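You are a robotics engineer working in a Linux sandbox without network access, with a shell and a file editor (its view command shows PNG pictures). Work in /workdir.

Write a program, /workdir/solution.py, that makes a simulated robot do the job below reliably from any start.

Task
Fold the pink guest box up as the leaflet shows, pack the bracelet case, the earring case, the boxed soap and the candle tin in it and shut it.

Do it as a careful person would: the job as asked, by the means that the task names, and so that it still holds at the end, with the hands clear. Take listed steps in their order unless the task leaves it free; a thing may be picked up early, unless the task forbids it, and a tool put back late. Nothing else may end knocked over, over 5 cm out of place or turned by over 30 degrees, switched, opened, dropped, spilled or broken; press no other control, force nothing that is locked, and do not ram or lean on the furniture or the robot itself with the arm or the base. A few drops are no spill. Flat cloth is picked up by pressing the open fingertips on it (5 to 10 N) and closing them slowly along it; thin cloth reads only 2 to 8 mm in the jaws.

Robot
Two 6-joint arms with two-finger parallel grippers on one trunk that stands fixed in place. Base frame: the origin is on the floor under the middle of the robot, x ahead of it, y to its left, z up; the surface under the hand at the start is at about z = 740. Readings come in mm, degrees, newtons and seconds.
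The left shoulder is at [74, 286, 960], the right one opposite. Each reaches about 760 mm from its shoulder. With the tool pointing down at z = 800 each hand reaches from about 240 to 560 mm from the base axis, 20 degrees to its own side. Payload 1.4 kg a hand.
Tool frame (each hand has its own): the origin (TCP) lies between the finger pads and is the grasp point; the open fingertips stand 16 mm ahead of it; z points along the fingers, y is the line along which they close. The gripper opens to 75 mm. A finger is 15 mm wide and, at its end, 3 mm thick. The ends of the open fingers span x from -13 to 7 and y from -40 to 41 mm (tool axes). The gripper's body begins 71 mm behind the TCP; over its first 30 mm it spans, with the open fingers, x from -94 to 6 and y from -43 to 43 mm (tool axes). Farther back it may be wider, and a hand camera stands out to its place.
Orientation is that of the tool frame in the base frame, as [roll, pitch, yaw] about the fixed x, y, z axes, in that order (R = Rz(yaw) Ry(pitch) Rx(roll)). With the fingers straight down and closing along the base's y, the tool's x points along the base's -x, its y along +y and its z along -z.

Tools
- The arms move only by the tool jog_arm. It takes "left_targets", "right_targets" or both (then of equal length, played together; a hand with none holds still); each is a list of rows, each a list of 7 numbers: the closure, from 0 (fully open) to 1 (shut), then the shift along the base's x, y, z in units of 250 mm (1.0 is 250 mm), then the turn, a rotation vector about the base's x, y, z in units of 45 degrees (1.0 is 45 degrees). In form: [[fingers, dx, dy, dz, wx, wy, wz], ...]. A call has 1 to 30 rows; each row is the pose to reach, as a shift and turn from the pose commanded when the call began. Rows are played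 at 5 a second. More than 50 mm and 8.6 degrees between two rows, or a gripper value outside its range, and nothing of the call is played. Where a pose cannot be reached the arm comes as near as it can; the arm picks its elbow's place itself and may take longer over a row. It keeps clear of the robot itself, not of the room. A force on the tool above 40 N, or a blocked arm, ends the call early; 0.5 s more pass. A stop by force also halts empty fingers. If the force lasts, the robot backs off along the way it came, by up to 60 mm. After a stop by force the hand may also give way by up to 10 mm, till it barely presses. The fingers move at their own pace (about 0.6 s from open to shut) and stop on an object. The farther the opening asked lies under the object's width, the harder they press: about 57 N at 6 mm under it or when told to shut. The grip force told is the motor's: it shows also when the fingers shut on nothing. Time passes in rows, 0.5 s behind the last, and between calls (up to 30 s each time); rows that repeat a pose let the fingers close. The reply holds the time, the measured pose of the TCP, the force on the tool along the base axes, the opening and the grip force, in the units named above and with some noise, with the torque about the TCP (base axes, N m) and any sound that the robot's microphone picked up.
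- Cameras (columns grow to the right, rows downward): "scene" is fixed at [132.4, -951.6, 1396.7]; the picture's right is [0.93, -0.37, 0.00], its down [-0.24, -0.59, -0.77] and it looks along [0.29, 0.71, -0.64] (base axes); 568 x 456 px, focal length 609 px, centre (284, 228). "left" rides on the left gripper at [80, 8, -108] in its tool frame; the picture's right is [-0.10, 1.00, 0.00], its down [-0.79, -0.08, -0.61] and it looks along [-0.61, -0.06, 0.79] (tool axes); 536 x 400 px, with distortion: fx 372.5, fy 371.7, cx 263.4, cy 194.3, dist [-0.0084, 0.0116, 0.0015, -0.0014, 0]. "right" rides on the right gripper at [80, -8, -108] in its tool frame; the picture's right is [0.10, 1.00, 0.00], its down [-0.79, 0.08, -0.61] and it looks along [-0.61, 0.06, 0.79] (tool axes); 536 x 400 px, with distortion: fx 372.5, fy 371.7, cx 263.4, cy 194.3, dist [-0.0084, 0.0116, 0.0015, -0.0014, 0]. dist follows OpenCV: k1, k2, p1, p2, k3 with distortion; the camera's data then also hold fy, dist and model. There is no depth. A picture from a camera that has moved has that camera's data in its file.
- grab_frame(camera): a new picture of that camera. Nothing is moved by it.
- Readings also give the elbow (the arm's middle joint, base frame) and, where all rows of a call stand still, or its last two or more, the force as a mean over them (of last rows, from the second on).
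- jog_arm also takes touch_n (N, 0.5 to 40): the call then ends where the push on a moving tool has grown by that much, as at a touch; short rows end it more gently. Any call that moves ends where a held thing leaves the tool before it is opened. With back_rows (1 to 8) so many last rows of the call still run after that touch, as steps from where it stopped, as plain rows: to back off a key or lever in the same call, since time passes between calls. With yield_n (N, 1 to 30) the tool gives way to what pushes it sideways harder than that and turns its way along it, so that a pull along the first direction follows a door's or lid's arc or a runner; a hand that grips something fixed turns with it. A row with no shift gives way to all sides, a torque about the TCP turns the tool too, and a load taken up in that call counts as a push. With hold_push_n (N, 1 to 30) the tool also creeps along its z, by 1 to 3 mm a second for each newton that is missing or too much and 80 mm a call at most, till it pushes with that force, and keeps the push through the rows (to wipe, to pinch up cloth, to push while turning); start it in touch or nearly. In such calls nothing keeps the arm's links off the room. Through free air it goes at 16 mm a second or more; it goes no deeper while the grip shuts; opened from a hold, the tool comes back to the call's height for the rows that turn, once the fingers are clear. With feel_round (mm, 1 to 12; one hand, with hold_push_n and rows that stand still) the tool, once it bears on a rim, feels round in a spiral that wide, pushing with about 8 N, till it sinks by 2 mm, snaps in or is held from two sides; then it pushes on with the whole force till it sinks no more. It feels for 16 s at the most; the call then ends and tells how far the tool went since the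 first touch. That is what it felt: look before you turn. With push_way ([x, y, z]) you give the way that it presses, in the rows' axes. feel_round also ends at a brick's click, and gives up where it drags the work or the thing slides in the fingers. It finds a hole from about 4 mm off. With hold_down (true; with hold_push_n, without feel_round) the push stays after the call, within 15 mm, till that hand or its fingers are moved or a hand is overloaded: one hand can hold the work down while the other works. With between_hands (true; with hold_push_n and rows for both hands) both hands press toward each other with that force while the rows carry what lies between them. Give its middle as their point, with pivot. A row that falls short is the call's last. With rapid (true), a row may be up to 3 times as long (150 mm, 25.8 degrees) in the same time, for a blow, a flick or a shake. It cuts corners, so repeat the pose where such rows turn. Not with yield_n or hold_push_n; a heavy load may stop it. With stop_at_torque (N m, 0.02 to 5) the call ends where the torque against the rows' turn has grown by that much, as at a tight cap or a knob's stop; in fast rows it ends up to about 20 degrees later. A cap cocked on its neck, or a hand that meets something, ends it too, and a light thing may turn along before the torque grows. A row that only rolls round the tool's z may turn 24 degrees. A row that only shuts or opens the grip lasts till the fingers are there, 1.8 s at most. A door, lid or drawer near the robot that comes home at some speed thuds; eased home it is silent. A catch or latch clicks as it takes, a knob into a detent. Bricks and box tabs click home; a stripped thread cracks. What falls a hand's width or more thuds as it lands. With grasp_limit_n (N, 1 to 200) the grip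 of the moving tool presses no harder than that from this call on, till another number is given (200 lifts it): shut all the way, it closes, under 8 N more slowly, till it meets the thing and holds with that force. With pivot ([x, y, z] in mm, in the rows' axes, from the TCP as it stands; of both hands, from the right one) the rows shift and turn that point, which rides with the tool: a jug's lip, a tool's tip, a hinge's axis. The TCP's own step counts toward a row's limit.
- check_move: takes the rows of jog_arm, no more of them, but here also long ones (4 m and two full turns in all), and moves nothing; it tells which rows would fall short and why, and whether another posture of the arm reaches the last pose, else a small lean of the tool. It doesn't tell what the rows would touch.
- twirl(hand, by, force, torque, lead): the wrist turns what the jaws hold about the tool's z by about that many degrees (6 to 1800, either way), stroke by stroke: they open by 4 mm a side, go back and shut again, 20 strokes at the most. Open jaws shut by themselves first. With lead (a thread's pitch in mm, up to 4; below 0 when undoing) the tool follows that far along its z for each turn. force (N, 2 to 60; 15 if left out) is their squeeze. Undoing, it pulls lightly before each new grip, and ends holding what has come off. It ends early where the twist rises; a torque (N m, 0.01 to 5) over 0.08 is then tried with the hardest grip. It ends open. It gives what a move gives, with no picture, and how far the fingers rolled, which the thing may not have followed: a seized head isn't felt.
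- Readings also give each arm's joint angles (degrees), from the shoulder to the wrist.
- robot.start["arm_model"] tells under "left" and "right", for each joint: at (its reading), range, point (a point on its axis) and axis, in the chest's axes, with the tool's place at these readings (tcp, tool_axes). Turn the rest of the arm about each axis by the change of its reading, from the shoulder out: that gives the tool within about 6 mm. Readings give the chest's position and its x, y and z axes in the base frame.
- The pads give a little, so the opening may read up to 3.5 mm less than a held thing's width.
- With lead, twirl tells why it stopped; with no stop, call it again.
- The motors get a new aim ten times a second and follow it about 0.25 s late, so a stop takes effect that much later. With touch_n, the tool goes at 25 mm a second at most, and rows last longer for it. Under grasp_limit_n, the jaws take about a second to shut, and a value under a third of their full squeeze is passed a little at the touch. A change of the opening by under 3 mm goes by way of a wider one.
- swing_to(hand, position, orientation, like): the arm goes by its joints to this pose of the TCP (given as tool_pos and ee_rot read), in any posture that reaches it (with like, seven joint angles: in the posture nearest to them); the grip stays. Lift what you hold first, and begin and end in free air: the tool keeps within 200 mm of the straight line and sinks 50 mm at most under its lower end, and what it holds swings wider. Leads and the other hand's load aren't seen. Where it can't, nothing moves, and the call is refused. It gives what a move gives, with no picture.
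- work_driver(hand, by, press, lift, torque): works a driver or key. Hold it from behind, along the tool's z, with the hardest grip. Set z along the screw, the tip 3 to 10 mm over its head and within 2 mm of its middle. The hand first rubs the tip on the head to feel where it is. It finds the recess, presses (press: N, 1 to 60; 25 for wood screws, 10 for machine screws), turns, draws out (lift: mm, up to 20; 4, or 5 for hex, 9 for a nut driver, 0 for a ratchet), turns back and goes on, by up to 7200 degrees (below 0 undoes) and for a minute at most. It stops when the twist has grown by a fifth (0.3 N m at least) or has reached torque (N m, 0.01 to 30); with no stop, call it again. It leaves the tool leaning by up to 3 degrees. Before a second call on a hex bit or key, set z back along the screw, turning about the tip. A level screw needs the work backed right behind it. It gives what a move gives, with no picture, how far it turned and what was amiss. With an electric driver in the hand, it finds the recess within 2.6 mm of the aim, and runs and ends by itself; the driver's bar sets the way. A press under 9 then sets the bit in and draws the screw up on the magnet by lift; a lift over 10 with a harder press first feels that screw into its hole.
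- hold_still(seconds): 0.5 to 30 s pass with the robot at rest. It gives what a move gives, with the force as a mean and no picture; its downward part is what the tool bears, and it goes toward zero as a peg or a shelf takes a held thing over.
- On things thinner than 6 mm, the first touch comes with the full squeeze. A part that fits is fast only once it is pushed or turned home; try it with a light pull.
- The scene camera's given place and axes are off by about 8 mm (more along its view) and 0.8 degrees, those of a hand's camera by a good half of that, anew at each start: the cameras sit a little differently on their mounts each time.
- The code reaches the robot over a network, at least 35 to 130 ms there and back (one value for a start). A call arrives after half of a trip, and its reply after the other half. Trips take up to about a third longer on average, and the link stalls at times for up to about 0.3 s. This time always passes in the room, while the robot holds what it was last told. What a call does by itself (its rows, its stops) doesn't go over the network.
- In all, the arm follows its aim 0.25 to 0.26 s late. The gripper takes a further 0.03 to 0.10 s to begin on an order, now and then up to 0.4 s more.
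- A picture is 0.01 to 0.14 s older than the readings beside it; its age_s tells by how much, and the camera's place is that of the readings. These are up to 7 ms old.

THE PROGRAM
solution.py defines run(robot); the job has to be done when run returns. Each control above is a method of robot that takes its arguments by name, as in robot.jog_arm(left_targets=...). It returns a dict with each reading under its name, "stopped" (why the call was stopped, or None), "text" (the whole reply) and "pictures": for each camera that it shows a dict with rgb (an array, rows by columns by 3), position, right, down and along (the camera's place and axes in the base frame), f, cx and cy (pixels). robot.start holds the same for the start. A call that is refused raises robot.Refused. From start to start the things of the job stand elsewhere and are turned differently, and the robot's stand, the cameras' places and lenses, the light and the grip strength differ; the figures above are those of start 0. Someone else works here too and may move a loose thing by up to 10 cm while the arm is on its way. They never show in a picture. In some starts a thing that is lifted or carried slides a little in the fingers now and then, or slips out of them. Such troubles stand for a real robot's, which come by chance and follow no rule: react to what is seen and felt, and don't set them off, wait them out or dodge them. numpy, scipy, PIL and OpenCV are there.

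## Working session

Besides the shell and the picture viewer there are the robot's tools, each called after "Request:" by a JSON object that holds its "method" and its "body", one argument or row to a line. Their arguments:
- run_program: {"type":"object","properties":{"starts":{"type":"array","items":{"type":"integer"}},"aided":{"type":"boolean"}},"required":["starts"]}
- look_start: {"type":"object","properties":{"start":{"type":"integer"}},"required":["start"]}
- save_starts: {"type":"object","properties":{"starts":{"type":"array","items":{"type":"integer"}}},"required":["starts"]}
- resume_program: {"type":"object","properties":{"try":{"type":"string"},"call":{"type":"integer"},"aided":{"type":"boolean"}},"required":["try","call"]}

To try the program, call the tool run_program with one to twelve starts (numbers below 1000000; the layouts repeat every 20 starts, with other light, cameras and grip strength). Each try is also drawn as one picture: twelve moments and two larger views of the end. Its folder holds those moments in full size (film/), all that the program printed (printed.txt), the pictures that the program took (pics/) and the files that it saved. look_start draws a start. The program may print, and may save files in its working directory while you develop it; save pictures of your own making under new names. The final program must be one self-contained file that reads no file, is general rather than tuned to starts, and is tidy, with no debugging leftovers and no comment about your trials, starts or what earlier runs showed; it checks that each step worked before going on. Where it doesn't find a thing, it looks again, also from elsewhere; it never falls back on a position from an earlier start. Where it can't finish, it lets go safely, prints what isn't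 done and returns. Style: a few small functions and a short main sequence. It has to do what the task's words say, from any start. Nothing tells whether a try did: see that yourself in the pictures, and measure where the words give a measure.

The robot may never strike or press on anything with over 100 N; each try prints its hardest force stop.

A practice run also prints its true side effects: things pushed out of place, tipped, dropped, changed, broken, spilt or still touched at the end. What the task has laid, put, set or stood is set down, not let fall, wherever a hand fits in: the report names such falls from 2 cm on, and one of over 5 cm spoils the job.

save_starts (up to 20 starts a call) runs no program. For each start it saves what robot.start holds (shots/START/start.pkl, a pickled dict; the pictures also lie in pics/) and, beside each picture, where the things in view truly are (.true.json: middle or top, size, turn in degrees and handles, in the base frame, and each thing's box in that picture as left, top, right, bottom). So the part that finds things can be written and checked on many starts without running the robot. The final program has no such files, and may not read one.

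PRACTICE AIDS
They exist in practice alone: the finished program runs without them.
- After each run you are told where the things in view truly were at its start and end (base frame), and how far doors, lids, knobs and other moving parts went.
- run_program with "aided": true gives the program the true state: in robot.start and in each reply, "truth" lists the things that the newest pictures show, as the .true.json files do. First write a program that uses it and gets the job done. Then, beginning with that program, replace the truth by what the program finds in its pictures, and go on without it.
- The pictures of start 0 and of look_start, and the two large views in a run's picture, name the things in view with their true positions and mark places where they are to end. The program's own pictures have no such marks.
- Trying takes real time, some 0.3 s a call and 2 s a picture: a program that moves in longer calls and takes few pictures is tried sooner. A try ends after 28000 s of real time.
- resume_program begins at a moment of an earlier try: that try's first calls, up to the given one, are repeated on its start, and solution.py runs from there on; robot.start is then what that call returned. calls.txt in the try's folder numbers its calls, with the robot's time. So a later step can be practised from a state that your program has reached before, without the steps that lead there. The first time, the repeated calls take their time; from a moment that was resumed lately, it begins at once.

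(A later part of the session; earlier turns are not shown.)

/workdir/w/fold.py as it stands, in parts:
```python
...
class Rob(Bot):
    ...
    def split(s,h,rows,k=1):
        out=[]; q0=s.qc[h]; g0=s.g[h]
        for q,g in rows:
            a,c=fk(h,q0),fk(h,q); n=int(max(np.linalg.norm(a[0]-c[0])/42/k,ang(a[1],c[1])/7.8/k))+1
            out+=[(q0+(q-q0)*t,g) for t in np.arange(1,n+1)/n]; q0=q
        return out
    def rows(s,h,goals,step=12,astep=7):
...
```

Request:
{"method": "run_program", "body": {
  "starts": [210,211,212,213,214,215,216,217,218,219]
}}

```text
start 210: the program ran to its end; ended at 1048 s after 542 calls; force stops 0; side effects: none; picture: runs/067_start210/film.png
truly, at the start (base frame, mm): pink guest box middle [439.0, 9.0, 750.0], turned 178.0 degrees; bracelet case middle [631.0, 344.0, 756.0], turned -82.0 degrees; pink guest box inside top [439.0, 7.0, 752.0], turned 178.0 degrees; earring case middle [352.0, 257.0, 762.0], turned -106.0 degrees; boxed soap middle [487.0, 256.0, 760.0], turned -25.0 degrees; candle tin middle [487.0, -396.0, 762.0], turned -177.0 degrees; pink guest box right back ear middle [323.0, -106.0, 750.0], turned to 0.0 degrees (shut 90.0, open 0.0); pink guest box right side middle [326.0, 12.0, 750.0], turned to -0.0 degrees (shut 90.0, open 0.0); pink guest box right front ear middle [330.0, 129.0, 750.0], turned to -0.0 degrees (shut 90.0, open 0.0); pink guest box right lid wing middle [330.0, -223.0, 750.0], turned to 0.0 degrees (shut 90.0, open 0.0); pink guest box back wall middle [436.0, -109.0, 750.0], turned to -0.0 degrees (shut 90.0, open 0.0); packing board middle [439.0, -13.0, 744.0], turned -92.0 degrees; pink guest box wall top middle [443.0, 157.0, 750.0], turned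 to -0.0 degrees (shut 90.0, open 0.0); pink guest box front wall middle [443.0, 127.0, 750.0], turned to -0.0 degrees (shut 90.0, open 0.0); pink guest box inner wall middle [444.0, 186.0, 750.0], turned to 0.0 degrees (shut 90.0, open 0.0); pink guest box lid middle [433.0, -222.0, 750.0], turned to 0.0 degrees (shut 90.0, open 0.0)
truly, at the end (base frame, mm): pink guest box middle [414.0, 16.0, 750.0], turned 178.0 degrees; pink guest box wall top middle [418.0, 104.0, 804.0], turned to 88.5 degrees (shut 90.0, open 0.0); pink guest box back wall middle [411.0, -77.0, 777.0], turned to 87.8 degrees (shut 90.0, open 0.0); pink guest box right back ear middle [354.0, -70.0, 777.0], turned to 90.2 degrees (shut 90.0, open 0.0); pink guest box front wall middle [418.0, 108.0, 777.0], turned to 89.5 degrees (shut 90.0, open 0.0); pink guest box inner wall middle [417.0, 101.0, 778.0], turned to 90.7 degrees (shut 90.0, open 0.0); pink guest box lid flap middle [417.0, 96.0, 775.0], turned to 85.6 degrees (shut 90.0, open 0.0); pink guest box lid middle [414.0, 9.0, 800.0], turned to 94.2 degrees (shut 90.0, open 0.0); packing board middle [439.0, -13.0, 744.0], turned -92.0 degrees; pink guest box right lid wing middle [332.0, 15.0, 780.0], turned to 89.7 degrees (shut 90.0, open 0.0); pink guest box right side middle [328.0, 19.0, 777.0], turned to 90.2 degrees (shut 90.0, open 0.0); pink guest box left side middle [501.0, 13.0, 777.0], turned to 89.9 degrees (shut 90.0, open 0.0); guest box leaflet middle [775.0, -31.0, 873.0], turned -94.0 degrees
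truly, parts that move: pink guest box right back ear turns from 90 (shut) to 0 (open) degrees: 0 at the start, -73.7 to 156.8 on the way, 90.2 at the end; pink guest box right side turns from 90 (shut) to 0 (open) degrees: -0 at the start, -0 to 159.6 on the way, 90.2 at the end; pink guest box right front ear turns from 90 (shut) to 0 (open) degrees: -0 at the start, -73.7 to 150.2 on the way, 89.6 at the end; pink guest box right lid wing turns from 90 (shut) to 0 (open) degrees: 0 at the start, 0 to 158.3 on the way, 89.7 at the end; pink guest box back wall turns from 90 (shut) to 0 (open) degrees: -0 at the start, -0.8 to 90.5 on the way, 87.8 at the end; pink guest box wall top turns from 90 (shut) to 0 (open) degrees: -0 at the start, -0 to 97.3 on the way, 88.5 at the end; pink guest box front wall turns from 90 (shut) to 0 (open) degrees: -0 at the start, -0.3 to 90.4 on the way, 89.5 at the end; pink guest box inner wall turns from 90 (shut) to 0 (open) degrees: 0 at the start, -0.1 to 110.5 on the way, 90.7 at the end

start 211: the program ran to its end; ended at 1054 s after 550 calls; force stops 2, the hardest at 42 N; side effects: none; picture: runs/067_start211/film.png
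truly, at the start (base frame, mm): pink guest box middle [290.0, -166.0, 750.0], turned -179.0 degrees; bracelet case middle [212.0, 256.0, 759.0], turned 176.0 degrees; pink guest box inside top [290.0, -167.0, 752.0], turned -179.0 degrees; earring case middle [313.0, 124.0, 762.0], turned 136.0 degrees; boxed soap middle [327.0, 256.0, 760.0], turned 94.0 degrees; candle tin middle [317.0, -610.0, 762.0], turned 144.0 degrees; pink guest box inner wall middle [287.0, 12.0, 750.0], turned to 0.0 degrees (shut 90.0, open 0.0); pink guest box left side middle [404.0, -163.0, 750.0], turned to -0.0 degrees (shut 90.0, open 0.0); pink guest box wall top middle [287.0, -18.0, 750.0], turned to 0.0 degrees (shut 90.0, open 0.0); pink guest box left back ear middle [406.0, -281.0, 750.0], turned to 0.0 degrees (shut 90.0, open 0.0); packing board middle [291.0, -187.0, 744.0], turned -89.0 degrees; pink guest box front wall middle [288.0, -47.0, 750.0], turned to -0.0 degrees (shut 90.0, open 0.0); pink guest box back wall middle [293.0, -284.0, 750.0], turned to -0.0 degrees (shut 90.0, open 0.0); pink guest box left front ear middle [401.0, -46.0, 750.0], turned to -0.0 degrees (shut 90.0, open 0.0); guest box leaflet middle [622.0, -177.0, 873.0], turned -104.0 degrees; pink guest box left lid wing middle [398.0, -398.0, 750.0], turned to 0.0 degrees (shut 90.0, open 0.0)
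truly, at the end (base frame, mm): pink guest box middle [382.0, -22.0, 750.0], turned -180.0 degrees; pink guest box inside top [382.0, -23.0, 752.0], turned -180.0 degrees; pink guest box wall top middle [381.0, 67.0, 804.0], turned to 88.5 degrees (shut 90.0, open 0.0); packing board middle [291.0, -187.0, 744.0], turned -89.0 degrees; pink guest box front wall middle [381.0, 70.0, 777.0], turned to 89.5 degrees (shut 90.0, open 0.0); pink guest box right front ear middle [324.0, 66.0, 777.0], turned to 89.6 degrees (shut 90.0, open 0.0); pink guest box inner wall middle [381.0, 63.0, 778.0], turned to 90.7 degrees (shut 90.0, open 0.0); pink guest box lid flap middle [381.0, 59.0, 775.0], turned to 87.6 degrees (shut 90.0, open 0.0); pink guest box back wall middle [382.0, -113.0, 777.0], turned to 89.6 degrees (shut 90.0, open 0.0); pink guest box lid middle [382.0, -27.0, 800.0], turned to 92.6 degrees (shut 90.0, open 0.0); pink guest box right side middle [295.0, -22.0, 777.0], turned to 89.5 degrees (shut 90.0, open 0.0); pink guest box left lid wing middle [463.0, -24.0, 779.0], turned to 91.5 degrees (shut 90.0, open 0.0); pink guest box left side middle [468.0, -21.0, 777.0], turned to 90.2 degrees (shut 90.0, open 0.0); guest box leaflet middle [632.0, -175.0, 873.0], turned -101.0 degrees
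truly, parts that move: pink guest box inner wall turns from 90 (shut) to 0 (open) degrees: 0 at the start, 0 to 109.4 on the way, 90.7 at the end; pink guest box left side turns from 90 (shut) to 0 (open) degrees: -0 at the start, -0 to 149.9 on the way, 90.2 at the end; pink guest box wall top turns from 90 (shut) to 0 (open) degrees: 0 at the start, 0 to 97.3 on the way, 88.5 at the end; pink guest box left back ear turns from 90 (shut) to 0 (open) degrees: 0 at the start, -33.3 to 157.8 on the way, 90.6 at the end; pink guest box front wall turns from 90 (shut) to 0 (open) degrees: -0 at the start, -0.1 to 90.5 on the way, 89.5 at the end; pink guest box back wall turns from 90 (shut) to 0 (open) degrees: -0 at the start, -0.2 to 90.5 on the way, 89.6 at the end; pink guest box left front ear turns from 90 (shut) to 0 (open) degrees: -0 at the start, -32.9 to 150.7 on the way, 89.6 at the end; pink guest box left lid wing turns from 90 (shut) to 0 (open) degrees: 0 at the start, 0 to 157.5 on the way, 91.5 at the end

start 212: the program ran to its end; ended at 957 s after 473 calls; force stops 0; side effects: none; picture: runs/067_start212/film.png
truly, at the start (base frame, mm): pink guest box middle [493.0, -57.0, 750.0], turned 179.0 degrees; bracelet case middle [379.0, 294.0, 760.0], turned -4.0 degrees; pink guest box inside top [493.0, -58.0, 752.0], turned 179.0 degrees; earring case middle [471.0, 206.0, 762.0], turned -119.0 degrees; boxed soap middle [572.0, 376.0, 757.0], turned -115.0 degrees; candle tin middle [606.0, -427.0, 762.0], turned -88.0 degrees; pink guest box right side middle [380.0, -55.0, 750.0], turned to -0.0 degrees (shut 90.0, open 0.0); pink guest box right back ear middle [379.0, -173.0, 750.0], turned to 0.0 degrees (shut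 90.0, open 0.0); pink guest box right front ear middle [381.0, 62.0, 750.0], turned to -0.0 degrees (shut 90.0, open 0.0); packing board middle [493.0, -78.0, 744.0], turned -91.0 degrees; pink guest box inner wall middle [495.0, 121.0, 750.0], turned to 0.0 degrees (shut 90.0, open 0.0); pink guest box back wall middle [492.0, -175.0, 750.0], turned to -0.0 degrees (shut 90.0, open 0.0); pink guest box right lid wing middle [388.0, -290.0, 750.0], turned to 0.0 degrees (shut 90.0, open 0.0); pink guest box wall top middle [495.0, 91.0, 750.0], turned to -0.0 degrees (shut 90.0, open 0.0); pink guest box front wall middle [494.0, 62.0, 750.0], turned to -0.0 degrees (shut 90.0, open 0.0); pink guest box lid middle [490.0, -288.0, 750.0], turned to 0.0 degrees (shut 90.0, open 0.0)
truly, at the end (base frame, mm): pink guest box middle [418.0, -15.0, 750.0], turned 179.0 degrees; pink guest box wall top middle [419.0, 74.0, 804.0], turned to 88.3 degrees (shut 90.0, open 0.0); pink guest box right back ear middle [359.0, -102.0, 777.0], turned to 89.6 degrees (shut 90.0, open 0.0); pink guest box front wall middle [420.0, 77.0, 777.0], turned to 89.5 degrees (shut 90.0, open 0.0); pink guest box back wall middle [416.0, -107.0, 777.0], turned to 89.5 degrees (shut 90.0, open 0.0); pink guest box inner wall middle [419.0, 70.0, 778.0], turned to 90.9 degrees (shut 90.0, open 0.0); pink guest box lid flap middle [419.0, 66.0, 775.0], turned to 87.4 degrees (shut 90.0, open 0.0); pink guest box lid middle [418.0, -20.0, 800.0], turned to 92.7 degrees (shut 90.0, open 0.0); packing board middle [493.0, -78.0, 744.0], turned -91.0 degrees; pink guest box right side middle [331.0, -14.0, 777.0], turned to 89.5 degrees (shut 90.0, open 0.0); pink guest box left lid wing middle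 [497.0, -19.0, 779.0], turned to 97.7 degrees (shut 90.0, open 0.0); pink guest box left side middle [505.0, -16.0, 777.0], turned to 89.5 degrees (shut 90.0, open 0.0)
truly, parts that move: pink guest box right side turns from 90 (shut) to 0 (open) degrees: -0 at the start, -0 to 148.9 on the way, 89.5 at the end; pink guest box right back ear turns from 90 (shut) to 0 (open) degrees: 0 at the start, -29.3 to 156.9 on the way, 89.6 at the end; pink guest box right front ear turns from 90 (shut) to 0 (open) degrees: -0 at the start, -28.9 to 150.4 on the way, 89.6 at the end; pink guest box inner wall turns from 90 (shut) to 0 (open) degrees: 0 at the start, 0 to 109.5 on the way, 90.9 at the end; pink guest box back wall turns from 90 (shut) to 0 (open) degrees: -0 at the start, -0.1 to 90.5 on the way, 89.5 at the end; pink guest box right lid wing turns from 90 (shut) to 0 (open) degrees: 0 at the start, 0 to 159.5 on the way, 89.5 at the end; pink guest box wall top turns from 90 (shut) to 0 (open) degrees: -0 at the start, -0 to 97.1 on the way, 88.3 at the end; pink guest box front wall turns from 90 (shut) to 0 (open) degrees: -0 at the start, -0.3 to 90 on the way, 89.5 at the end

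start 213: the program ran to its end; ended at 1009 s after 535 calls; force stops 1, the hardest at 40 N; side effects: none; picture: runs/067_start213/film.png
truly, at the start (base frame, mm): pink guest box middle [398.0, -78.0, 750.0], turned 180.0 degrees; bracelet case middle [375.0, 212.0, 760.0], turned 105.0 degrees; pink guest box inside top [398.0, -80.0, 752.0], turned 180.0 degrees; boxed soap middle [488.0, 259.0, 760.0], turned 160.0 degrees; candle tin middle [533.0, -512.0, 762.0], turned 7.0 degrees; pink guest box right back ear middle [285.0, -196.0, 750.0], turned to 0.0 degrees (shut 90.0, open 0.0); pink guest box right side middle [285.0, -78.0, 750.0], turned to 0.0 degrees (shut 90.0, open 0.0); pink guest box back wall middle [398.0, -197.0, 750.0], turned to -0.0 degrees (shut 90.0, open 0.0); packing board middle [398.0, -100.0, 744.0], turned -90.0 degrees; pink guest box right lid wing middle [295.0, -313.0, 750.0], turned to 0.0 degrees (shut 90.0, open 0.0); pink guest box right front ear middle [285.0, 39.0, 750.0], turned to -0.0 degrees (shut 90.0, open 0.0); pink guest box lid middle [398.0, -310.0, 750.0], turned to 0.0 degrees (shut 90.0, open 0.0); pink guest box front wall middle [398.0, 40.0, 750.0], turned to -0.0 degrees (shut 90.0, open 0.0); pink guest box left back ear middle [511.0, -196.0, 750.0], turned to 0.0 degrees (shut 90.0, open 0.0); pink guest box left side middle [511.0, -78.0, 750.0], turned to 0.0 degrees (shut 90.0, open 0.0); pink guest box wall top middle [398.0, 70.0, 750.0], turned to -0.0 degrees (shut 90.0, open 0.0)
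truly, at the end (base frame, mm): pink guest box middle [395.0, -11.0, 750.0], turned 179.0 degrees; pink guest box inside top [395.0, -13.0, 752.0], turned 179.0 degrees; pink guest box wall top middle [396.0, 77.0, 804.0], turned to 88.3 degrees (shut 90.0, open 0.0); pink guest box front wall middle [396.0, 81.0, 777.0], turned to 89.5 degrees (shut 90.0, open 0.0); pink guest box back wall middle [394.0, -104.0, 777.0], turned to 87.8 degrees (shut 90.0, open 0.0); pink guest box inner wall middle [396.0, 73.0, 778.0], turned to 90.9 degrees (shut 90.0, open 0.0); pink guest box lid flap middle [396.0, 69.0, 775.0], turned to 85.4 degrees (shut 90.0, open 0.0); packing board middle [398.0, -100.0, 744.0], turned -90.0 degrees; pink guest box lid middle [395.0, -18.0, 800.0], turned to 94.4 degrees (shut 90.0, open 0.0); pink guest box right side middle [309.0, -10.0, 777.0], turned to 89.9 degrees (shut 90.0, open 0.0); pink guest box left lid wing middle [476.0, -17.0, 779.0], turned to 93.1 degrees (shut 90.0, open 0.0); pink guest box left side middle [482.0, -12.0, 777.0], turned to 89.9 degrees (shut 90.0, open 0.0); pink polishing cloth middle [641.0, -584.0, 779.0]; guest box leaflet middle [720.0, -21.0, 873.0], turned -99.0 degrees
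truly, parts that move: pink guest box right back ear turns from 90 (shut) to 0 (open) degrees: 0 at the start, -72.4 to 157.4 on the way, 89.7 at the end; pink guest box right side turns from 90 (shut) to 0 (open) degrees: 0 at the start, 0 to 159.2 on the way, 89.9 at the end; pink guest box back wall turns from 90 (shut) to 0 (open) degrees: -0 at the start, -0.2 to 90.5 on the way, 87.8 at the end; pink guest box right lid wing turns from 90 (shut) to 0 (open) degrees: 0 at the start, 0 to 161.1 on the way, 89.8 at the end; pink guest box right front ear turns from 90 (shut) to 0 (open) degrees: -0 at the start, -72.4 to 150 on the way, 89.6 at the end; pink guest box lid turns from 90 (shut) to 0 (open) degrees: 0 at the start, -1.1 to 94.4 on the way, 94.4 at the end; pink guest box front wall turns from 90 (shut) to 0 (open) degrees: -0 at the start, -0.4 to 90.1 on the way, 89.5 at the end; pink guest box left back ear turns from 90 (shut) to 0 (open) degrees: 0 at the start, -75.3 to 157 on the way, 89.5 at the end

start 214: the program ran to its end; ended at 1369 s after 778 calls; force stops 1, the hardest at 40 N; side effects: none; picture: runs/067_start214/film.png
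truly, at the start (base frame, mm): pink guest box middle [447.0, -57.0, 750.0], turned -179.0 degrees; bracelet case middle [373.0, 331.0, 760.0], turned -122.0 degrees; pink guest box inside top [447.0, -58.0, 752.0], turned -179.0 degrees; earring case middle [299.0, 186.0, 762.0], turned 18.0 degrees; boxed soap middle [603.0, 283.0, 759.0], turned 55.0 degrees; candle tin middle [575.0, -502.0, 762.0], turned -162.0 degrees; pink guest box right lid wing middle [347.0, -292.0, 750.0], turned to 0.0 degrees (shut 90.0, open 0.0); pink guest box lid flap middle [451.0, -396.0, 750.0], turned to 0.0 degrees (shut 90.0, open 0.0); pink guest box right front ear middle [333.0, 60.0, 750.0], turned to -0.0 degrees (shut 90.0, open 0.0); pink guest box lid middle [450.0, -288.0, 750.0], turned to 0.0 degrees (shut 90.0, open 0.0); pink guest box inner wall middle [445.0, 121.0, 750.0], turned to 0.0 degrees (shut 90.0, open 0.0); pink guest box wall top middle [446.0, 92.0, 750.0], turned to -0.0 degrees (shut 90.0, open 0.0); pink guest box front wall middle [446.0, 62.0, 750.0], turned to -0.0 degrees (shut 90.0, open 0.0); pink guest box right back ear middle [335.0, -175.0, 750.0], turned to 0.0 degrees (shut 90.0, open 0.0); pink guest box right side middle [334.0, -58.0, 750.0], turned to -0.0 degrees (shut 90.0, open 0.0); pink guest box left lid wing middle [553.0, -290.0, 750.0], turned to 0.0 degrees (shut 90.0, open 0.0)
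truly, at the end (base frame, mm): pink guest box middle [410.0, -14.0, 750.0], turned -179.0 degrees; pink guest box wall top middle [409.0, 74.0, 804.0], turned to 88.7 degrees (shut 90.0, open 0.0); pink guest box front wall middle [409.0, 78.0, 777.0], turned to 89.5 degrees (shut 90.0, open 0.0); pink guest box inner wall middle [409.0, 71.0, 778.0], turned to 90.5 degrees (shut 90.0, open 0.0); pink guest box back wall middle [412.0, -106.0, 777.0], turned to 89.6 degrees (shut 90.0, open 0.0); pink guest box lid flap middle [409.0, 67.0, 775.0], turned to 87.6 degrees (shut 90.0, open 0.0); packing board middle [447.0, -78.0, 744.0], turned -89.0 degrees; pink guest box lid middle [411.0, -19.0, 800.0], turned to 92.5 degrees (shut 90.0, open 0.0); pink guest box right side middle [324.0, -15.0, 777.0], turned to 89.7 degrees (shut 90.0, open 0.0); pink guest box right lid wing middle [328.0, -18.0, 779.0], turned to 89.8 degrees (shut 90.0, open 0.0); pink guest box left side middle [497.0, -13.0, 777.0], turned to 89.5 degrees (shut 90.0, open 0.0)
truly, parts that move: pink guest box right lid wing turns from 90 (shut) to 0 (open) degrees: 0 at the start, 0 to 158.2 on the way, 89.8 at the end; pink guest box lid flap turns from 90 (shut) to 0 (open) degrees: 0 at the start, 0 to 114 on the way, 87.6 at the end; pink guest box right front ear turns from 90 (shut) to 0 (open) degrees: -0 at the start, -74.4 to 149.5 on the way, 89.6 at the end; pink guest box lid turns from 90 (shut) to 0 (open) degrees: 0 at the start, -1.2 to 92.5 on the way, 92.5 at the end; pink guest box inner wall turns from 90 (shut) to 0 (open) degrees: 0 at the start, 0 to 108.2 on the way, 90.5 at the end; pink guest box wall top turns from 90 (shut) to 0 (open) degrees: -0 at the start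, -0 to 97.3 on the way, 88.7 at the end; pink guest box front wall turns from 90 (shut) to 0 (open) degrees: -0 at the start, -0.3 to 90.1 on the way, 89.5 at the end; pink guest box right back ear turns from 90 (shut) to 0 (open) degrees: 0 at the start, -74.3 to 158 on the way, 90.9 at the end

start 215: the program ran to its end; ended at 1008 s after 519 calls; force stops 0; side effects: none; picture: runs/067_start215/film.png
truly, at the start (base frame, mm): pink guest box middle [493.0, 45.0, 750.0], turned 179.0 degrees; bracelet case middle [540.0, 465.0, 760.0], turned 106.0 degrees; pink guest box inside top [493.0, 43.0, 752.0], turned 179.0 degrees; earring case middle [379.0, 353.0, 762.0], turned -33.0 degrees; boxed soap middle [681.0, 280.0, 756.0], turned -60.0 degrees; candle tin middle [617.0, -389.0, 762.0], turned 11.0 degrees; pink guest box right back ear middle [378.0, -70.0, 750.0], turned to 0.0 degrees (shut 90.0, open 0.0); pink guest box right side middle [380.0, 48.0, 750.0], turned to -0.0 degrees (shut 90.0, open 0.0); pink guest box right lid wing middle [385.0, -187.0, 750.0], turned to 0.0 degrees (shut 90.0, open 0.0); pink guest box right front ear middle [383.0, 165.0, 750.0], turned to -0.0 degrees (shut 90.0, open 0.0); pink guest box back wall middle [491.0, -73.0, 750.0], turned to -0.0 degrees (shut 90.0, open 0.0); pink guest box inner wall middle [497.0, 223.0, 750.0], turned to 0.0 degrees (shut 90.0, open 0.0); pink guest box wall top middle [496.0, 193.0, 750.0], turned to 0.0 degrees (shut 90.0, open 0.0); packing board middle [493.0, 23.0, 744.0], turned -91.0 degrees; pink guest box front wall middle [496.0, 163.0, 750.0], turned to -0.0 degrees (shut 90.0, open 0.0); pink guest box lid middle [488.0, -186.0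, 750.0], turned to 0.0 degrees (shut 90.0, open 0.0)
truly, at the end (base frame, mm): pink guest box middle [418.0, 50.0, 750.0], turned 179.0 degrees; pink guest box inside top [418.0, 48.0, 752.0], turned 179.0 degrees; pink guest box wall top middle [420.0, 138.0, 804.0], turned to 89.1 degrees (shut 90.0, open 0.0); pink guest box front wall middle [420.0, 142.0, 777.0], turned to 89.5 degrees (shut 90.0, open 0.0); pink guest box back wall middle [417.0, -43.0, 777.0], turned to 87.8 degrees (shut 90.0, open 0.0); pink guest box inner wall middle [420.0, 135.0, 777.0], turned to 90.2 degrees (shut 90.0, open 0.0); pink guest box lid flap middle [420.0, 130.0, 775.0], turned to 85.4 degrees (shut 90.0, open 0.0); pink guest box lid middle [418.0, 43.0, 800.0], turned to 94.4 degrees (shut 90.0, open 0.0); pink guest box right lid wing middle [336.0, 47.0, 779.0], turned to 89.2 degrees (shut 90.0, open 0.0); pink guest box right side middle [332.0, 52.0, 777.0], turned to 89.9 degrees (shut 90.0, open 0.0); packing board middle [493.0, 24.0, 744.0], turned -91.0 degrees; pink guest box left lid wing middle [497.0, 44.0, 779.0], turned to 97.9 degrees (shut 90.0, open 0.0); pink guest box left side middle [505.0, 48.0, 777.0], turned to 90.2 degrees (shut 90.0, open 0.0)
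truly, parts that move: pink guest box right back ear turns from 90 (shut) to 0 (open) degrees: 0 at the start, -69.7 to 157.2 on the way, 89.8 at the end; pink guest box right side turns from 90 (shut) to 0 (open) degrees: -0 at the start, -0 to 158.3 on the way, 89.9 at the end; pink guest box right lid wing turns from 90 (shut) to 0 (open) degrees: 0 at the start, 0 to 159.1 on the way, 89.2 at the end; pink guest box right front ear turns from 90 (shut) to 0 (open) degrees: -0 at the start, -65.1 to 150.3 on the way, 89.6 at the end; pink guest box back wall turns from 90 (shut) to 0 (open) degrees: -0 at the start, -0.4 to 90.5 on the way, 87.8 at the end; pink guest box inner wall turns from 90 (shut) to 0 (open) degrees: 0 at the start, -0.1 to 110.6 on the way, 90.2 at the end; pink guest box wall top turns from 90 (shut) to 0 (open) degrees: 0 at the start, 0 to 96.1 on the way, 89.1 at the end; pink guest box front wall turns from 90 (shut) to 0 (open) degrees: -0 at the start, -0.2 to 90.1 on the way, 89.5 at the end

start 216: the program ran to its end; ended at 1001 s after 503 calls; force stops 1, the hardest at 40 N; side effects: none; picture: runs/067_start216/film.png
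truly, at the start (base frame, mm): pink guest box middle [448.0, 21.0, 750.0], turned -179.0 degrees; bracelet case middle [404.0, 388.0, 760.0], turned 33.0 degrees; pink guest box inside top [448.0, 19.0, 752.0], turned -179.0 degrees; earring case middle [282.0, 222.0, 760.0], turned -76.0 degrees; boxed soap middle [580.0, 329.0, 760.0], turned 24.0 degrees; candle tin middle [439.0, -479.0, 753.0], turned 104.0 degrees; pink guest box right back ear middle [336.0, -98.0, 750.0], turned to 0.0 degrees (shut 90.0, open 0.0); pink guest box right side middle [335.0, 20.0, 750.0], turned to -0.0 degrees (shut 90.0, open 0.0); pink guest box right lid wing middle [348.0, -215.0, 750.0], turned to 0.0 degrees (shut 90.0, open 0.0); pink guest box back wall middle [449.0, -97.0, 750.0], turned to -0.0 degrees (shut 90.0, open 0.0); pink guest box right front ear middle [334.0, 137.0, 750.0], turned to -0.0 degrees (shut 90.0, open 0.0); packing board middle [448.0, -1.0, 744.0], turned -89.0 degrees; pink guest box lid middle [451.0, -210.0, 750.0], turned to 0.0 degrees (shut 90.0, open 0.0); pink guest box wall top middle [446.0, 169.0, 750.0], turned to 0.0 degrees (shut 90.0, open 0.0); pink guest box front wall middle [447.0, 139.0, 750.0], turned to -0.0 degrees (shut 90.0, open 0.0); pink guest box inner wall middle [446.0, 199.0, 750.0], turned to 0.0 degrees (shut 90.0, open 0.0)
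truly, at the end (base frame, mm): pink guest box middle [397.0, 31.0, 750.0], turned -179.0 degrees; pink guest box wall top middle [396.0, 120.0, 804.0], turned to 88.6 degrees (shut 90.0, open 0.0); pink guest box front wall middle [396.0, 123.0, 777.0], turned to 89.5 degrees (shut 90.0, open 0.0); pink guest box inner wall middle [396.0, 116.0, 778.0], turned to 90.6 degrees (shut 90.0, open 0.0); pink guest box lid flap middle [396.0, 112.0, 775.0], turned to 87.2 degrees (shut 90.0, open 0.0); pink guest box back wall middle [399.0, -60.0, 777.0], turned to 89.3 degrees (shut 90.0, open 0.0); pink guest box lid middle [398.0, 26.0, 800.0], turned to 92.9 degrees (shut 90.0, open 0.0); pink guest box right side middle [311.0, 30.0, 777.0], turned to 90.0 degrees (shut 90.0, open 0.0); pink guest box right lid wing middle [315.0, 27.0, 779.0], turned to 89.7 degrees (shut 90.0, open 0.0); packing board middle [448.0, 0.0, 744.0], turned -89.0 degrees; pink guest box left side middle [484.0, 33.0, 777.0], turned to 89.5 degrees (shut 90.0, open 0.0); pink polishing cloth middle [691.0, -484.0, 779.0]
truly, parts that move: pink guest box right back ear turns from 90 (shut) to 0 (open) degrees: 0 at the start, -76.2 to 90.5 on the way, 90.3 at the end; pink guest box right side turns from 90 (shut) to 0 (open) degrees: -0 at the start, -0 to 160.4 on the way, 90 at the end; pink guest box right lid wing turns from 90 (shut) to 0 (open) degrees: 0 at the start, 0 to 159.1 on the way, 89.7 at the end; pink guest box back wall turns from 90 (shut) to 0 (open) degrees: -0 at the start, -0.2 to 90.5 on the way, 89.3 at the end; pink guest box right front ear turns from 90 (shut) to 0 (open) degrees: -0 at the start, -76.3 to 150.2 on the way, 89.6 at the end; pink guest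 box lid turns from 90 (shut) to 0 (open) degrees: 0 at the start, -1.2 to 92.9 on the way, 92.9 at the end; pink guest box wall top turns from 90 (shut) to 0 (open) degrees: 0 at the start, 0 to 97.1 on the way, 88.6 at the end; pink guest box front wall turns from 90 (shut) to 0 (open) degrees: -0 at the start, -0.3 to 90 on the way, 89.5 at the end

start 217: the program ran to its end; ended at 1007 s after 509 calls; force stops 1, the hardest at 40 N; side effects: none; picture: runs/067_start217/film.png
truly, at the start (base frame, mm): pink guest box middle [348.0, -28.0, 750.0], turned 180.0 degrees; bracelet case middle [478.0, 340.0, 760.0], turned 69.0 degrees; pink guest box inside top [348.0, -30.0, 752.0], turned 180.0 degrees; earring case middle [278.0, 437.0, 753.0], turned -94.0 degrees; boxed soap middle [210.0, 180.0, 760.0], turned 60.0 degrees; candle tin middle [366.0, -557.0, 753.0], turned 57.0 degrees; pink guest box inner wall middle [348.0, 149.0, 750.0], turned to 0.0 degrees (shut 90.0, open 0.0); pink guest box wall top middle [348.0, 120.0, 750.0], turned to -0.0 degrees (shut 90.0, open 0.0); pink guest box right side middle [235.0, -28.0, 750.0], turned to 0.0 degrees (shut 90.0, open 0.0); pink guest box right front ear middle [235.0, 89.0, 750.0], turned to -0.0 degrees (shut 90.0, open 0.0); pink guest box front wall middle [348.0, 90.0, 750.0], turned to -0.0 degrees (shut 90.0, open 0.0); packing board middle [348.0, -50.0, 744.0], turned -90.0 degrees; pink guest box right back ear middle [235.0, -146.0, 750.0], turned to 0.0 degrees (shut 90.0, open 0.0); pink guest box back wall middle [348.0, -147.0, 750.0], turned to -0.0 degrees (shut 90.0, open 0.0); pink guest box left front ear middle [461.0, 89.0, 750.0], turned to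 -0.0 degrees (shut 90.0, open 0.0); pink guest box left side middle [461.0, -28.0, 750.0], turned to 0.0 degrees (shut 90.0, open 0.0)
truly, at the end (base frame, mm): pink guest box middle [386.0, -12.0, 750.0], turned -179.0 degrees; pink guest box wall top middle [385.0, 77.0, 804.0], turned to 88.5 degrees (shut 90.0, open 0.0); pink guest box right back ear middle [329.0, -101.0, 777.0], turned to 89.6 degrees (shut 90.0, open 0.0); pink guest box back wall middle [386.0, -104.0, 777.0], turned to 89.5 degrees (shut 90.0, open 0.0); pink guest box front wall middle [385.0, 80.0, 777.0], turned to 89.5 degrees (shut 90.0, open 0.0); pink guest box inner wall middle [385.0, 73.0, 778.0], turned to 90.8 degrees (shut 90.0, open 0.0); pink guest box lid flap middle [385.0, 69.0, 775.0], turned to 87.4 degrees (shut 90.0, open 0.0); packing board middle [348.0, -50.0, 744.0], turned -90.0 degrees; pink guest box lid middle [386.0, -17.0, 800.0], turned to 92.7 degrees (shut 90.0, open 0.0); pink guest box right lid wing middle [304.0, -16.0, 779.0], turned to 89.9 degrees (shut 90.0, open 0.0); pink guest box right side middle [299.0, -13.0, 777.0], turned to 89.5 degrees (shut 90.0, open 0.0); pink guest box left side middle [472.0, -11.0, 777.0], turned to 89.9 degrees (shut 90.0, open 0.0); pink polishing cloth middle [591.0, -534.0, 779.0]; guest box leaflet middle [669.0, -56.0, 873.0], turned -103.0 degrees
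truly, parts that move: pink guest box inner wall turns from 90 (shut) to 0 (open) degrees: 0 at the start, -0.2 to 109.3 on the way, 90.8 at the end; pink guest box wall top turns from 90 (shut) to 0 (open) degrees: -0 at the start, -0 to 97.2 on the way, 88.5 at the end; pink guest box right side turns from 90 (shut) to 0 (open) degrees: 0 at the start, 0 to 153.1 on the way, 89.5 at the end; pink guest box right front ear turns from 90 (shut) to 0 (open) degrees: -0 at the start, -50.9 to 150.7 on the way, 89.6 at the end; pink guest box front wall turns from 90 (shut) to 0 (open) degrees: -0 at the start, -0.3 to 90.4 on the way, 89.5 at the end; pink guest box right back ear turns from 90 (shut) to 0 (open) degrees: 0 at the start, -50.9 to 157.8 on the way, 89.6 at the end; pink guest box back wall turns from 90 (shut) to 0 (open) degrees: -0 at the start, -0.3 to 90.5 on the way, 89.5 at the end; pink guest box left front ear turns from 90 (shut) to 0 (open) degrees: -0 at the start, -72.5 to 150 on the way, 89.6 at the end

start 218: the program ran to its end; ended at 934 s after 478 calls; force stops 1, the hardest at 40 N; side effects: none; picture: runs/067_start218/film.png
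truly, at the start (base frame, mm): pink guest box middle [444.0, -57.0, 750.0], turned 178.0 degrees; bracelet case middle [463.0, 255.0, 760.0], turned -132.0 degrees; pink guest box inside top [444.0, -59.0, 752.0], turned 178.0 degrees; earring case middle [575.0, 232.0, 762.0], turned -105.0 degrees; boxed soap middle [451.0, 390.0, 756.0], turned -30.0 degrees; candle tin middle [491.0, -617.0, 753.0], turned 141.0 degrees; pink guest box right back ear middle [327.0, -171.0, 750.0], turned to 0.0 degrees (shut 90.0, open 0.0); pink guest box right side middle [331.0, -53.0, 750.0], turned to -0.0 degrees (shut 90.0, open 0.0); pink guest box back wall middle [440.0, -175.0, 750.0], turned to -0.0 degrees (shut 90.0, open 0.0); pink guest box right lid wing middle [333.0, -288.0, 750.0], turned to 0.0 degrees (shut 90.0, open 0.0); packing board middle [443.0, -79.0, 744.0], turned -92.0 degrees; pink guest box lid middle [436.0, -288.0, 750.0], turned to 0.0 degrees (shut 90.0, open 0.0); pink guest box right front ear middle [335.0, 64.0, 750.0], turned to -0.0 degrees (shut 90.0, open 0.0); pink guest box front wall middle [448.0, 61.0, 750.0], turned to -0.0 degrees (shut 90.0, open 0.0); pink guest box left back ear middle [553.0, -178.0, 750.0], turned to 0.0 degrees (shut 90.0, open 0.0); pink guest box left side middle [557.0, -61.0, 750.0], turned to -0.0 degrees (shut 90.0, open 0.0)
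truly, at the end (base frame, mm): pink guest box middle [421.0, -24.0, 750.0], turned 180.0 degrees; pink guest box wall top middle [421.0, 65.0, 804.0], turned to 89.3 degrees (shut 90.0, open 0.0); pink guest box front wall middle [421.0, 68.0, 777.0], turned to 89.5 degrees (shut 90.0, open 0.0); pink guest box inner wall middle [421.0, 61.0, 777.0], turned to 89.9 degrees (shut 90.0, open 0.0); pink guest box lid flap middle [421.0, 57.0, 776.0], turned to 85.7 degrees (shut 90.0, open 0.0); pink guest box right back ear middle [363.0, -112.0, 777.0], turned to 90.2 degrees (shut 90.0, open 0.0); pink guest box back wall middle [421.0, -116.0, 777.0], turned to 87.8 degrees (shut 90.0, open 0.0); pink guest box lid middle [421.0, -31.0, 801.0], turned to 94.1 degrees (shut 90.0, open 0.0); pink guest box right side middle [334.0, -23.0, 777.0], turned to 89.9 degrees (shut 90.0, open 0.0); pink guest box right lid wing middle [339.0, -28.0, 780.0], turned to 89.5 degrees (shut 90.0, open 0.0); packing board middle [443.0, -78.0, 744.0], turned -92.0 degrees; pink guest box left lid wing middle [499.0, -28.0, 780.0], turned to 99.9 degrees (shut 90.0, open 0.0); pink guest box left side middle [507.0, -24.0, 777.0], turned to 89.9 degrees (shut 90.0, open 0.0)
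truly, parts that move: pink guest box right back ear turns from 90 (shut) to 0 (open) degrees: 0 at the start, -75 to 157.6 on the way, 90.2 at the end; pink guest box right side turns from 90 (shut) to 0 (open) degrees: -0 at the start, -0 to 160 on the way, 89.9 at the end; pink guest box back wall turns from 90 (shut) to 0 (open) degrees: -0 at the start, -0.2 to 90.5 on the way, 87.8 at the end; pink guest box right lid wing turns from 90 (shut) to 0 (open) degrees: 0 at the start, 0 to 162 on the way, 89.5 at the end; pink guest box lid turns from 90 (shut) to 0 (open) degrees: 0 at the start, -1.1 to 94.1 on the way, 94.1 at the end; pink guest box right front ear turns from 90 (shut) to 0 (open) degrees: -0 at the start, -75.1 to 150.5 on the way, 89.6 at the end; pink guest box front wall turns from 90 (shut) to 0 (open) degrees: -0 at the start, -0.3 to 90 on the way, 89.5 at the end; pink guest box left back ear turns from 90 (shut) to 0 (open) degrees: 0 at the start, -76.4 to 157.2 on the way, 89.5 at the end

start 219: the program ran to its end; ended at 1091 s after 547 calls; force stops 1, the hardest at 40 N; side effects: none; picture: runs/067_start219/film.png
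truly, at the start (base frame, mm): pink guest box middle [498.0, -78.0, 750.0], turned 180.0 degrees; bracelet case middle [628.0, 296.0, 760.0], turned 0.0 degrees; pink guest box inside top [498.0, -80.0, 752.0], turned 180.0 degrees; earring case middle [640.0, 125.0, 762.0], turned 93.0 degrees; boxed soap middle [393.0, 190.0, 760.0], turned 145.0 degrees; candle tin middle [511.0, -510.0, 762.0], turned -143.0 degrees; pink guest box right side middle [385.0, -78.0, 750.0], turned to 0.0 degrees (shut 90.0, open 0.0); pink guest box right back ear middle [385.0, -196.0, 750.0], turned to 0.0 degrees (shut 90.0, open 0.0); pink guest box right front ear middle [385.0, 39.0, 750.0], turned to -0.0 degrees (shut 90.0, open 0.0); pink guest box right lid wing middle [395.0, -313.0, 750.0], turned to 0.0 degrees (shut 90.0, open 0.0); pink guest box back wall middle [498.0, -197.0, 750.0], turned to -0.0 degrees (shut 90.0, open 0.0); packing board middle [498.0, -100.0, 744.0], turned -90.0 degrees; pink guest box lid middle [498.0, -310.0, 750.0], turned to 0.0 degrees (shut 90.0, open 0.0); pink guest box front wall middle [498.0, 40.0, 750.0], turned to -0.0 degrees (shut 90.0, open 0.0); pink guest box wall top middle [498.0, 70.0, 750.0], turned to -0.0 degrees (shut 90.0, open 0.0); pink guest box inner wall middle [498.0, 99.0, 750.0], turned to 0.0 degrees (shut 90.0, open 0.0)
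truly, at the end (base frame, mm): pink guest box middle [417.0, 33.0, 750.0], turned 178.0 degrees; pink guest box wall top middle [420.0, 121.0, 804.0], turned to 89.4 degrees (shut 90.0, open 0.0); pink guest box front wall middle [420.0, 125.0, 777.0], turned to 89.5 degrees (shut 90.0, open 0.0); pink guest box inner wall middle [420.0, 118.0, 777.0], turned to 89.8 degrees (shut 90.0, open 0.0); pink guest box lid flap middle [420.0, 113.0, 777.0], turned to 86.0 degrees (shut 90.0, open 0.0); pink guest box back wall middle [414.0, -60.0, 777.0], turned to 87.8 degrees (shut 90.0, open 0.0); packing board middle [498.0, -100.0, 744.0], turned -90.0 degrees; pink guest box lid middle [417.0, 26.0, 801.0], turned to 93.8 degrees (shut 90.0, open 0.0); pink guest box right side middle [330.0, 36.0, 777.0], turned to 89.9 degrees (shut 90.0, open 0.0); pink guest box right lid wing middle [335.0, 31.0, 780.0], turned to 89.5 degrees (shut 90.0, open 0.0); pink guest box left side middle [503.0, 30.0, 777.0], turned to 89.8 degrees (shut 90.0, open 0.0)
truly, parts that move: pink guest box right side turns from 90 (shut) to 0 (open) degrees: 0 at the start, 0 to 158.3 on the way, 89.9 at the end; pink guest box right back ear turns from 90 (shut) to 0 (open) degrees: 0 at the start, -66 to 157.1 on the way, 90.1 at the end; pink guest box right front ear turns from 90 (shut) to 0 (open) degrees: -0 at the start, -69.8 to 150.4 on the way, 89.6 at the end; pink guest box right lid wing turns from 90 (shut) to 0 (open) degrees: 0 at the start, 0 to 158.7 on the way, 89.5 at the end; pink guest box back wall turns from 90 (shut) to 0 (open) degrees: -0 at the start, -0.3 to 90.5 on the way, 87.8 at the end; pink guest box lid turns from 90 (shut) to 0 (open) degrees: 0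 at the start, -1 to 93.8 on the way, 93.8 at the end; pink guest box front wall turns from 90 (shut) to 0 (open) degrees: -0 at the start, -0.8 to 90.4 on the way, 89.5 at the end; pink guest box wall top turns from 90 (shut) to 0 (open) degrees: -0 at the start, -0 to 97.2 on the way, 89.4 at the end
```

```bash
cd /workdir; for k in runs/067_*; do echo $k $(cat $k/printed.txt | wc -c) $(ls $k | tr '\n' ' '); done; ls runs/067_start214/pics | tail -12; ls runs/067_start214/film
```

```text
runs/067_start210 0 calls.txt film film.png pics printed.txt solution.py
runs/067_start211 0 calls.txt film film.png pics printed.txt solution.py
runs/067_start212 0 calls.txt film film.png pics printed.txt solution.py
runs/067_start213 0 calls.txt film film.png pics printed.txt solution.py
runs/067_start214 0 calls.txt film film.png pics printed.txt solution.py
runs/067_start215 0 calls.txt film film.png pics printed.txt solution.py
runs/067_start216 0 calls.txt film film.png pics printed.txt solution.py
runs/067_start217 0 calls.txt film film.png pics printed.txt solution.py
runs/067_start218 0 calls.txt film film.png pics printed.txt solution.py
runs/067_start219 0 calls.txt film film.png pics printed.txt solution.py
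808_right.json
808_right.png
815_right.json
815_right.png
817_right.json
817_right.png
819_right.json
819_right.png
837_left.json
837_left.png
839_left.json
839_left.png
00_0s.png
01_44s.png
02_89s.png
03_128s.png
04_197s.png
05_308s.png
06_483s.png
07_629s.png
08_777s.png
09_912s.png
10_1129s.png
11_1369s.png
```

View /workdir/runs/067_start214/film.png

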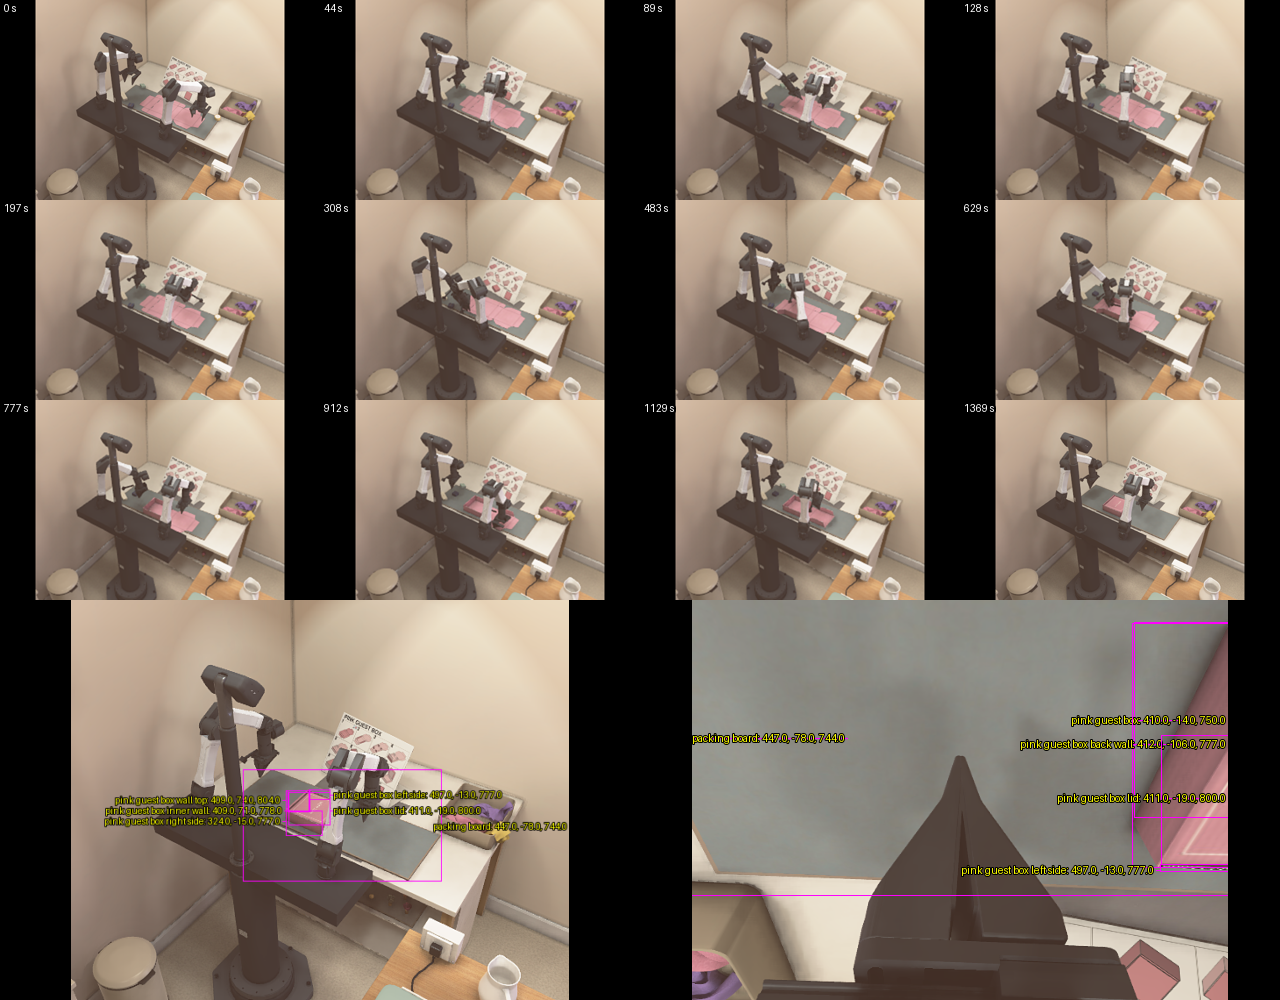

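```bash
cd /workdir; cat > w/mont2.py <<'E'
import sys,glob,cv2,numpy as np,os
run=sys.argv[1]; rows=[]
for d in sorted(glob.glob(f'/workdir/runs/{run}_start*')):
    ps=sorted(glob.glob(d+'/pics/*.png'),key=lambda p:int(os.path.basename(p).split('_')[0]))
    ns=[int(os.path.basename(p).split('_')[0]) for p in ps]
    k=max(i for i in range(1,len(ns)) if ns[i]-ns[i-1]>10)
    row=[]
    for p in (ps[k-4],ps[k-3],ps[-1]):
        im=cv2.resize(cv2.imread(p),(300,224),interpolation=cv2.INTER_AREA)
        cv2.putText(im,d[-3:]+' '+os.path.basename(p)[:-4],(4,16),0,.5,(0,255,255),1); row.append(im)
    rows.append(np.hstack(row))
if len(rows)%2: rows.append(rows[0]*0)
cv2.imwrite('/tmp/m.png',np.vstack([np.hstack(rows[i:i+2]) for i in range(0,len(rows),2)]))
E
python3 w/mont2.py 067
```

```text
(no output)
```

View /tmp/m.png

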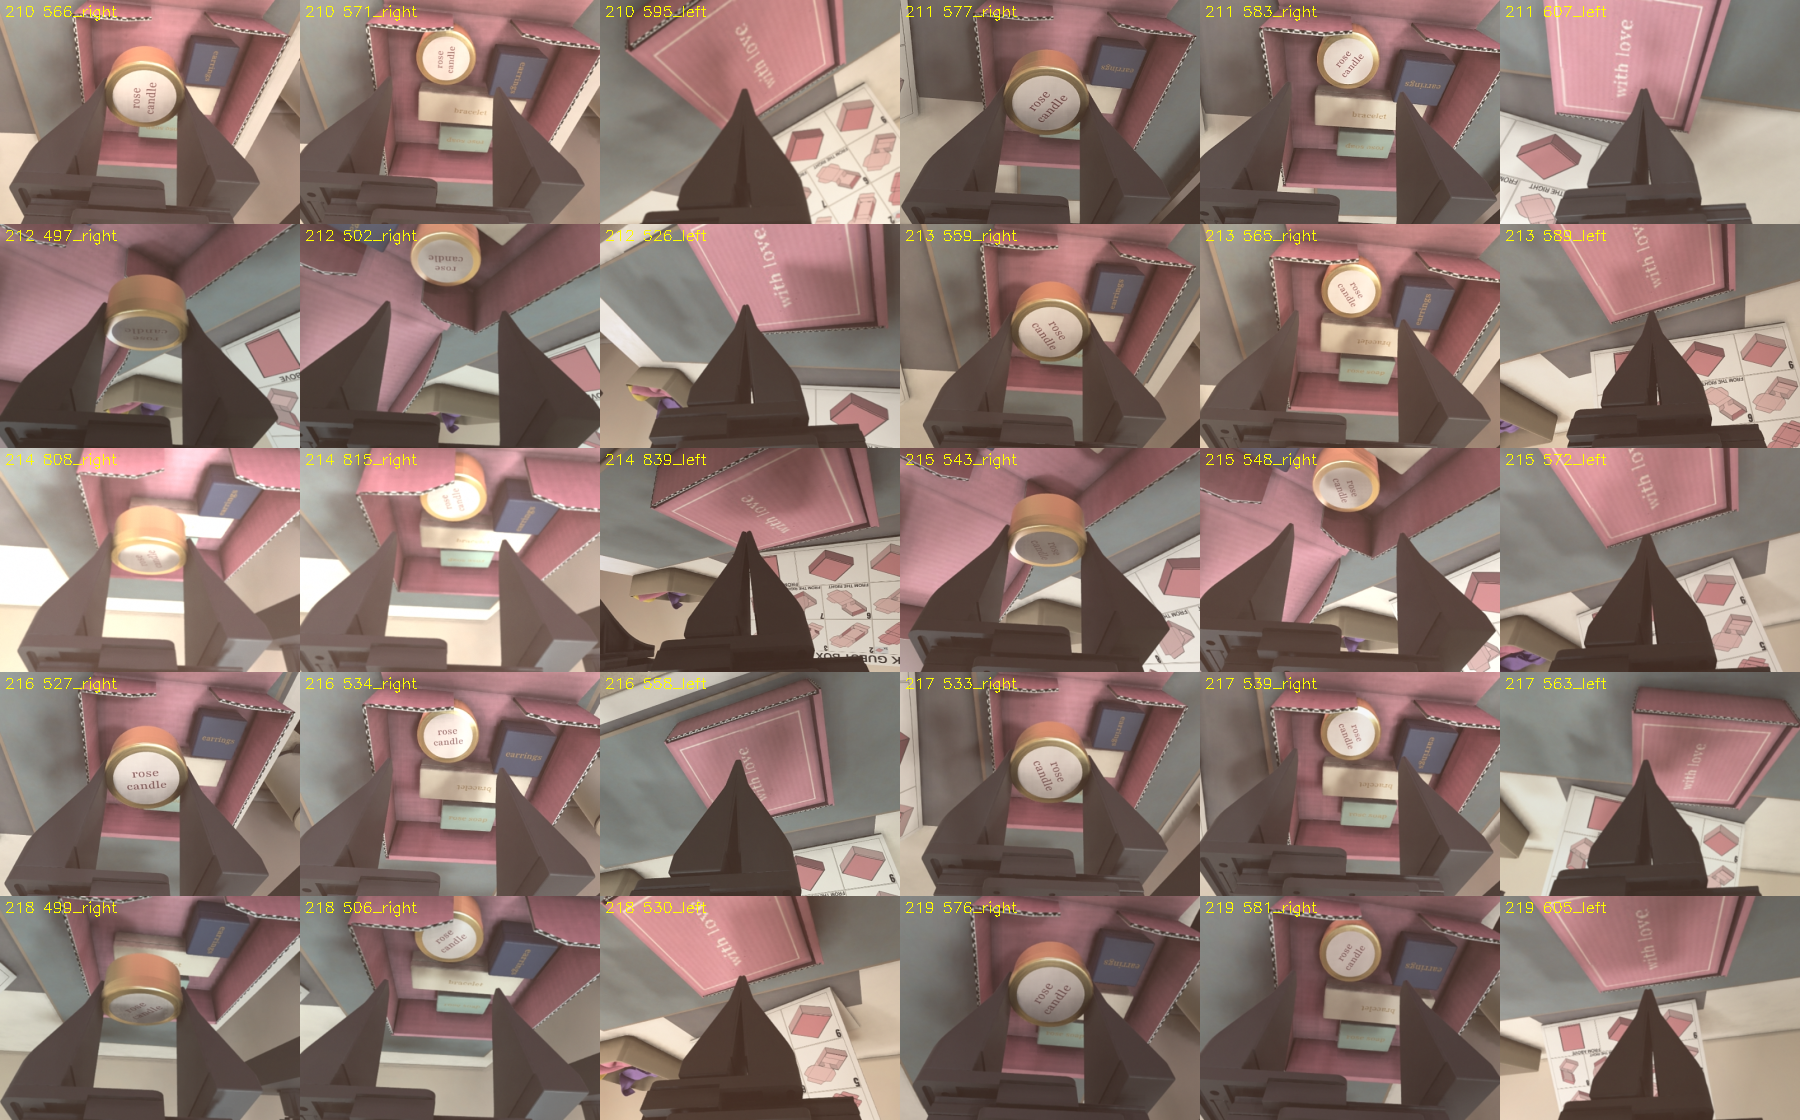

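```bash
cd /workdir; python3 - <<'E'
import glob,cv2,numpy as np,os
rows=[]
for s in (212,215):
    ps=sorted(glob.glob(f'runs/067_start{s}/pics/*.png'),key=lambda p:int(os.path.basename(p).split('_')[0]))
    ims=[]
    for p in ps[-12:-2]:
        im=cv2.resize(cv2.imread(p),(300,224),interpolation=cv2.INTER_AREA); cv2.putText(im,f'{s} '+os.path.basename(p)[:-4],(4,16),0,.5,(0,255,255),1); ims.append(im)
    rows+=[np.hstack(ims[:5]),np.hstack(ims[5:])]
cv2.imwrite('/tmp/m.png',np.vstack(rows))
E
ls w/*.png pics | head -30
```

```text
w/a.png
w/b.png
w/m188.png

pics:
```

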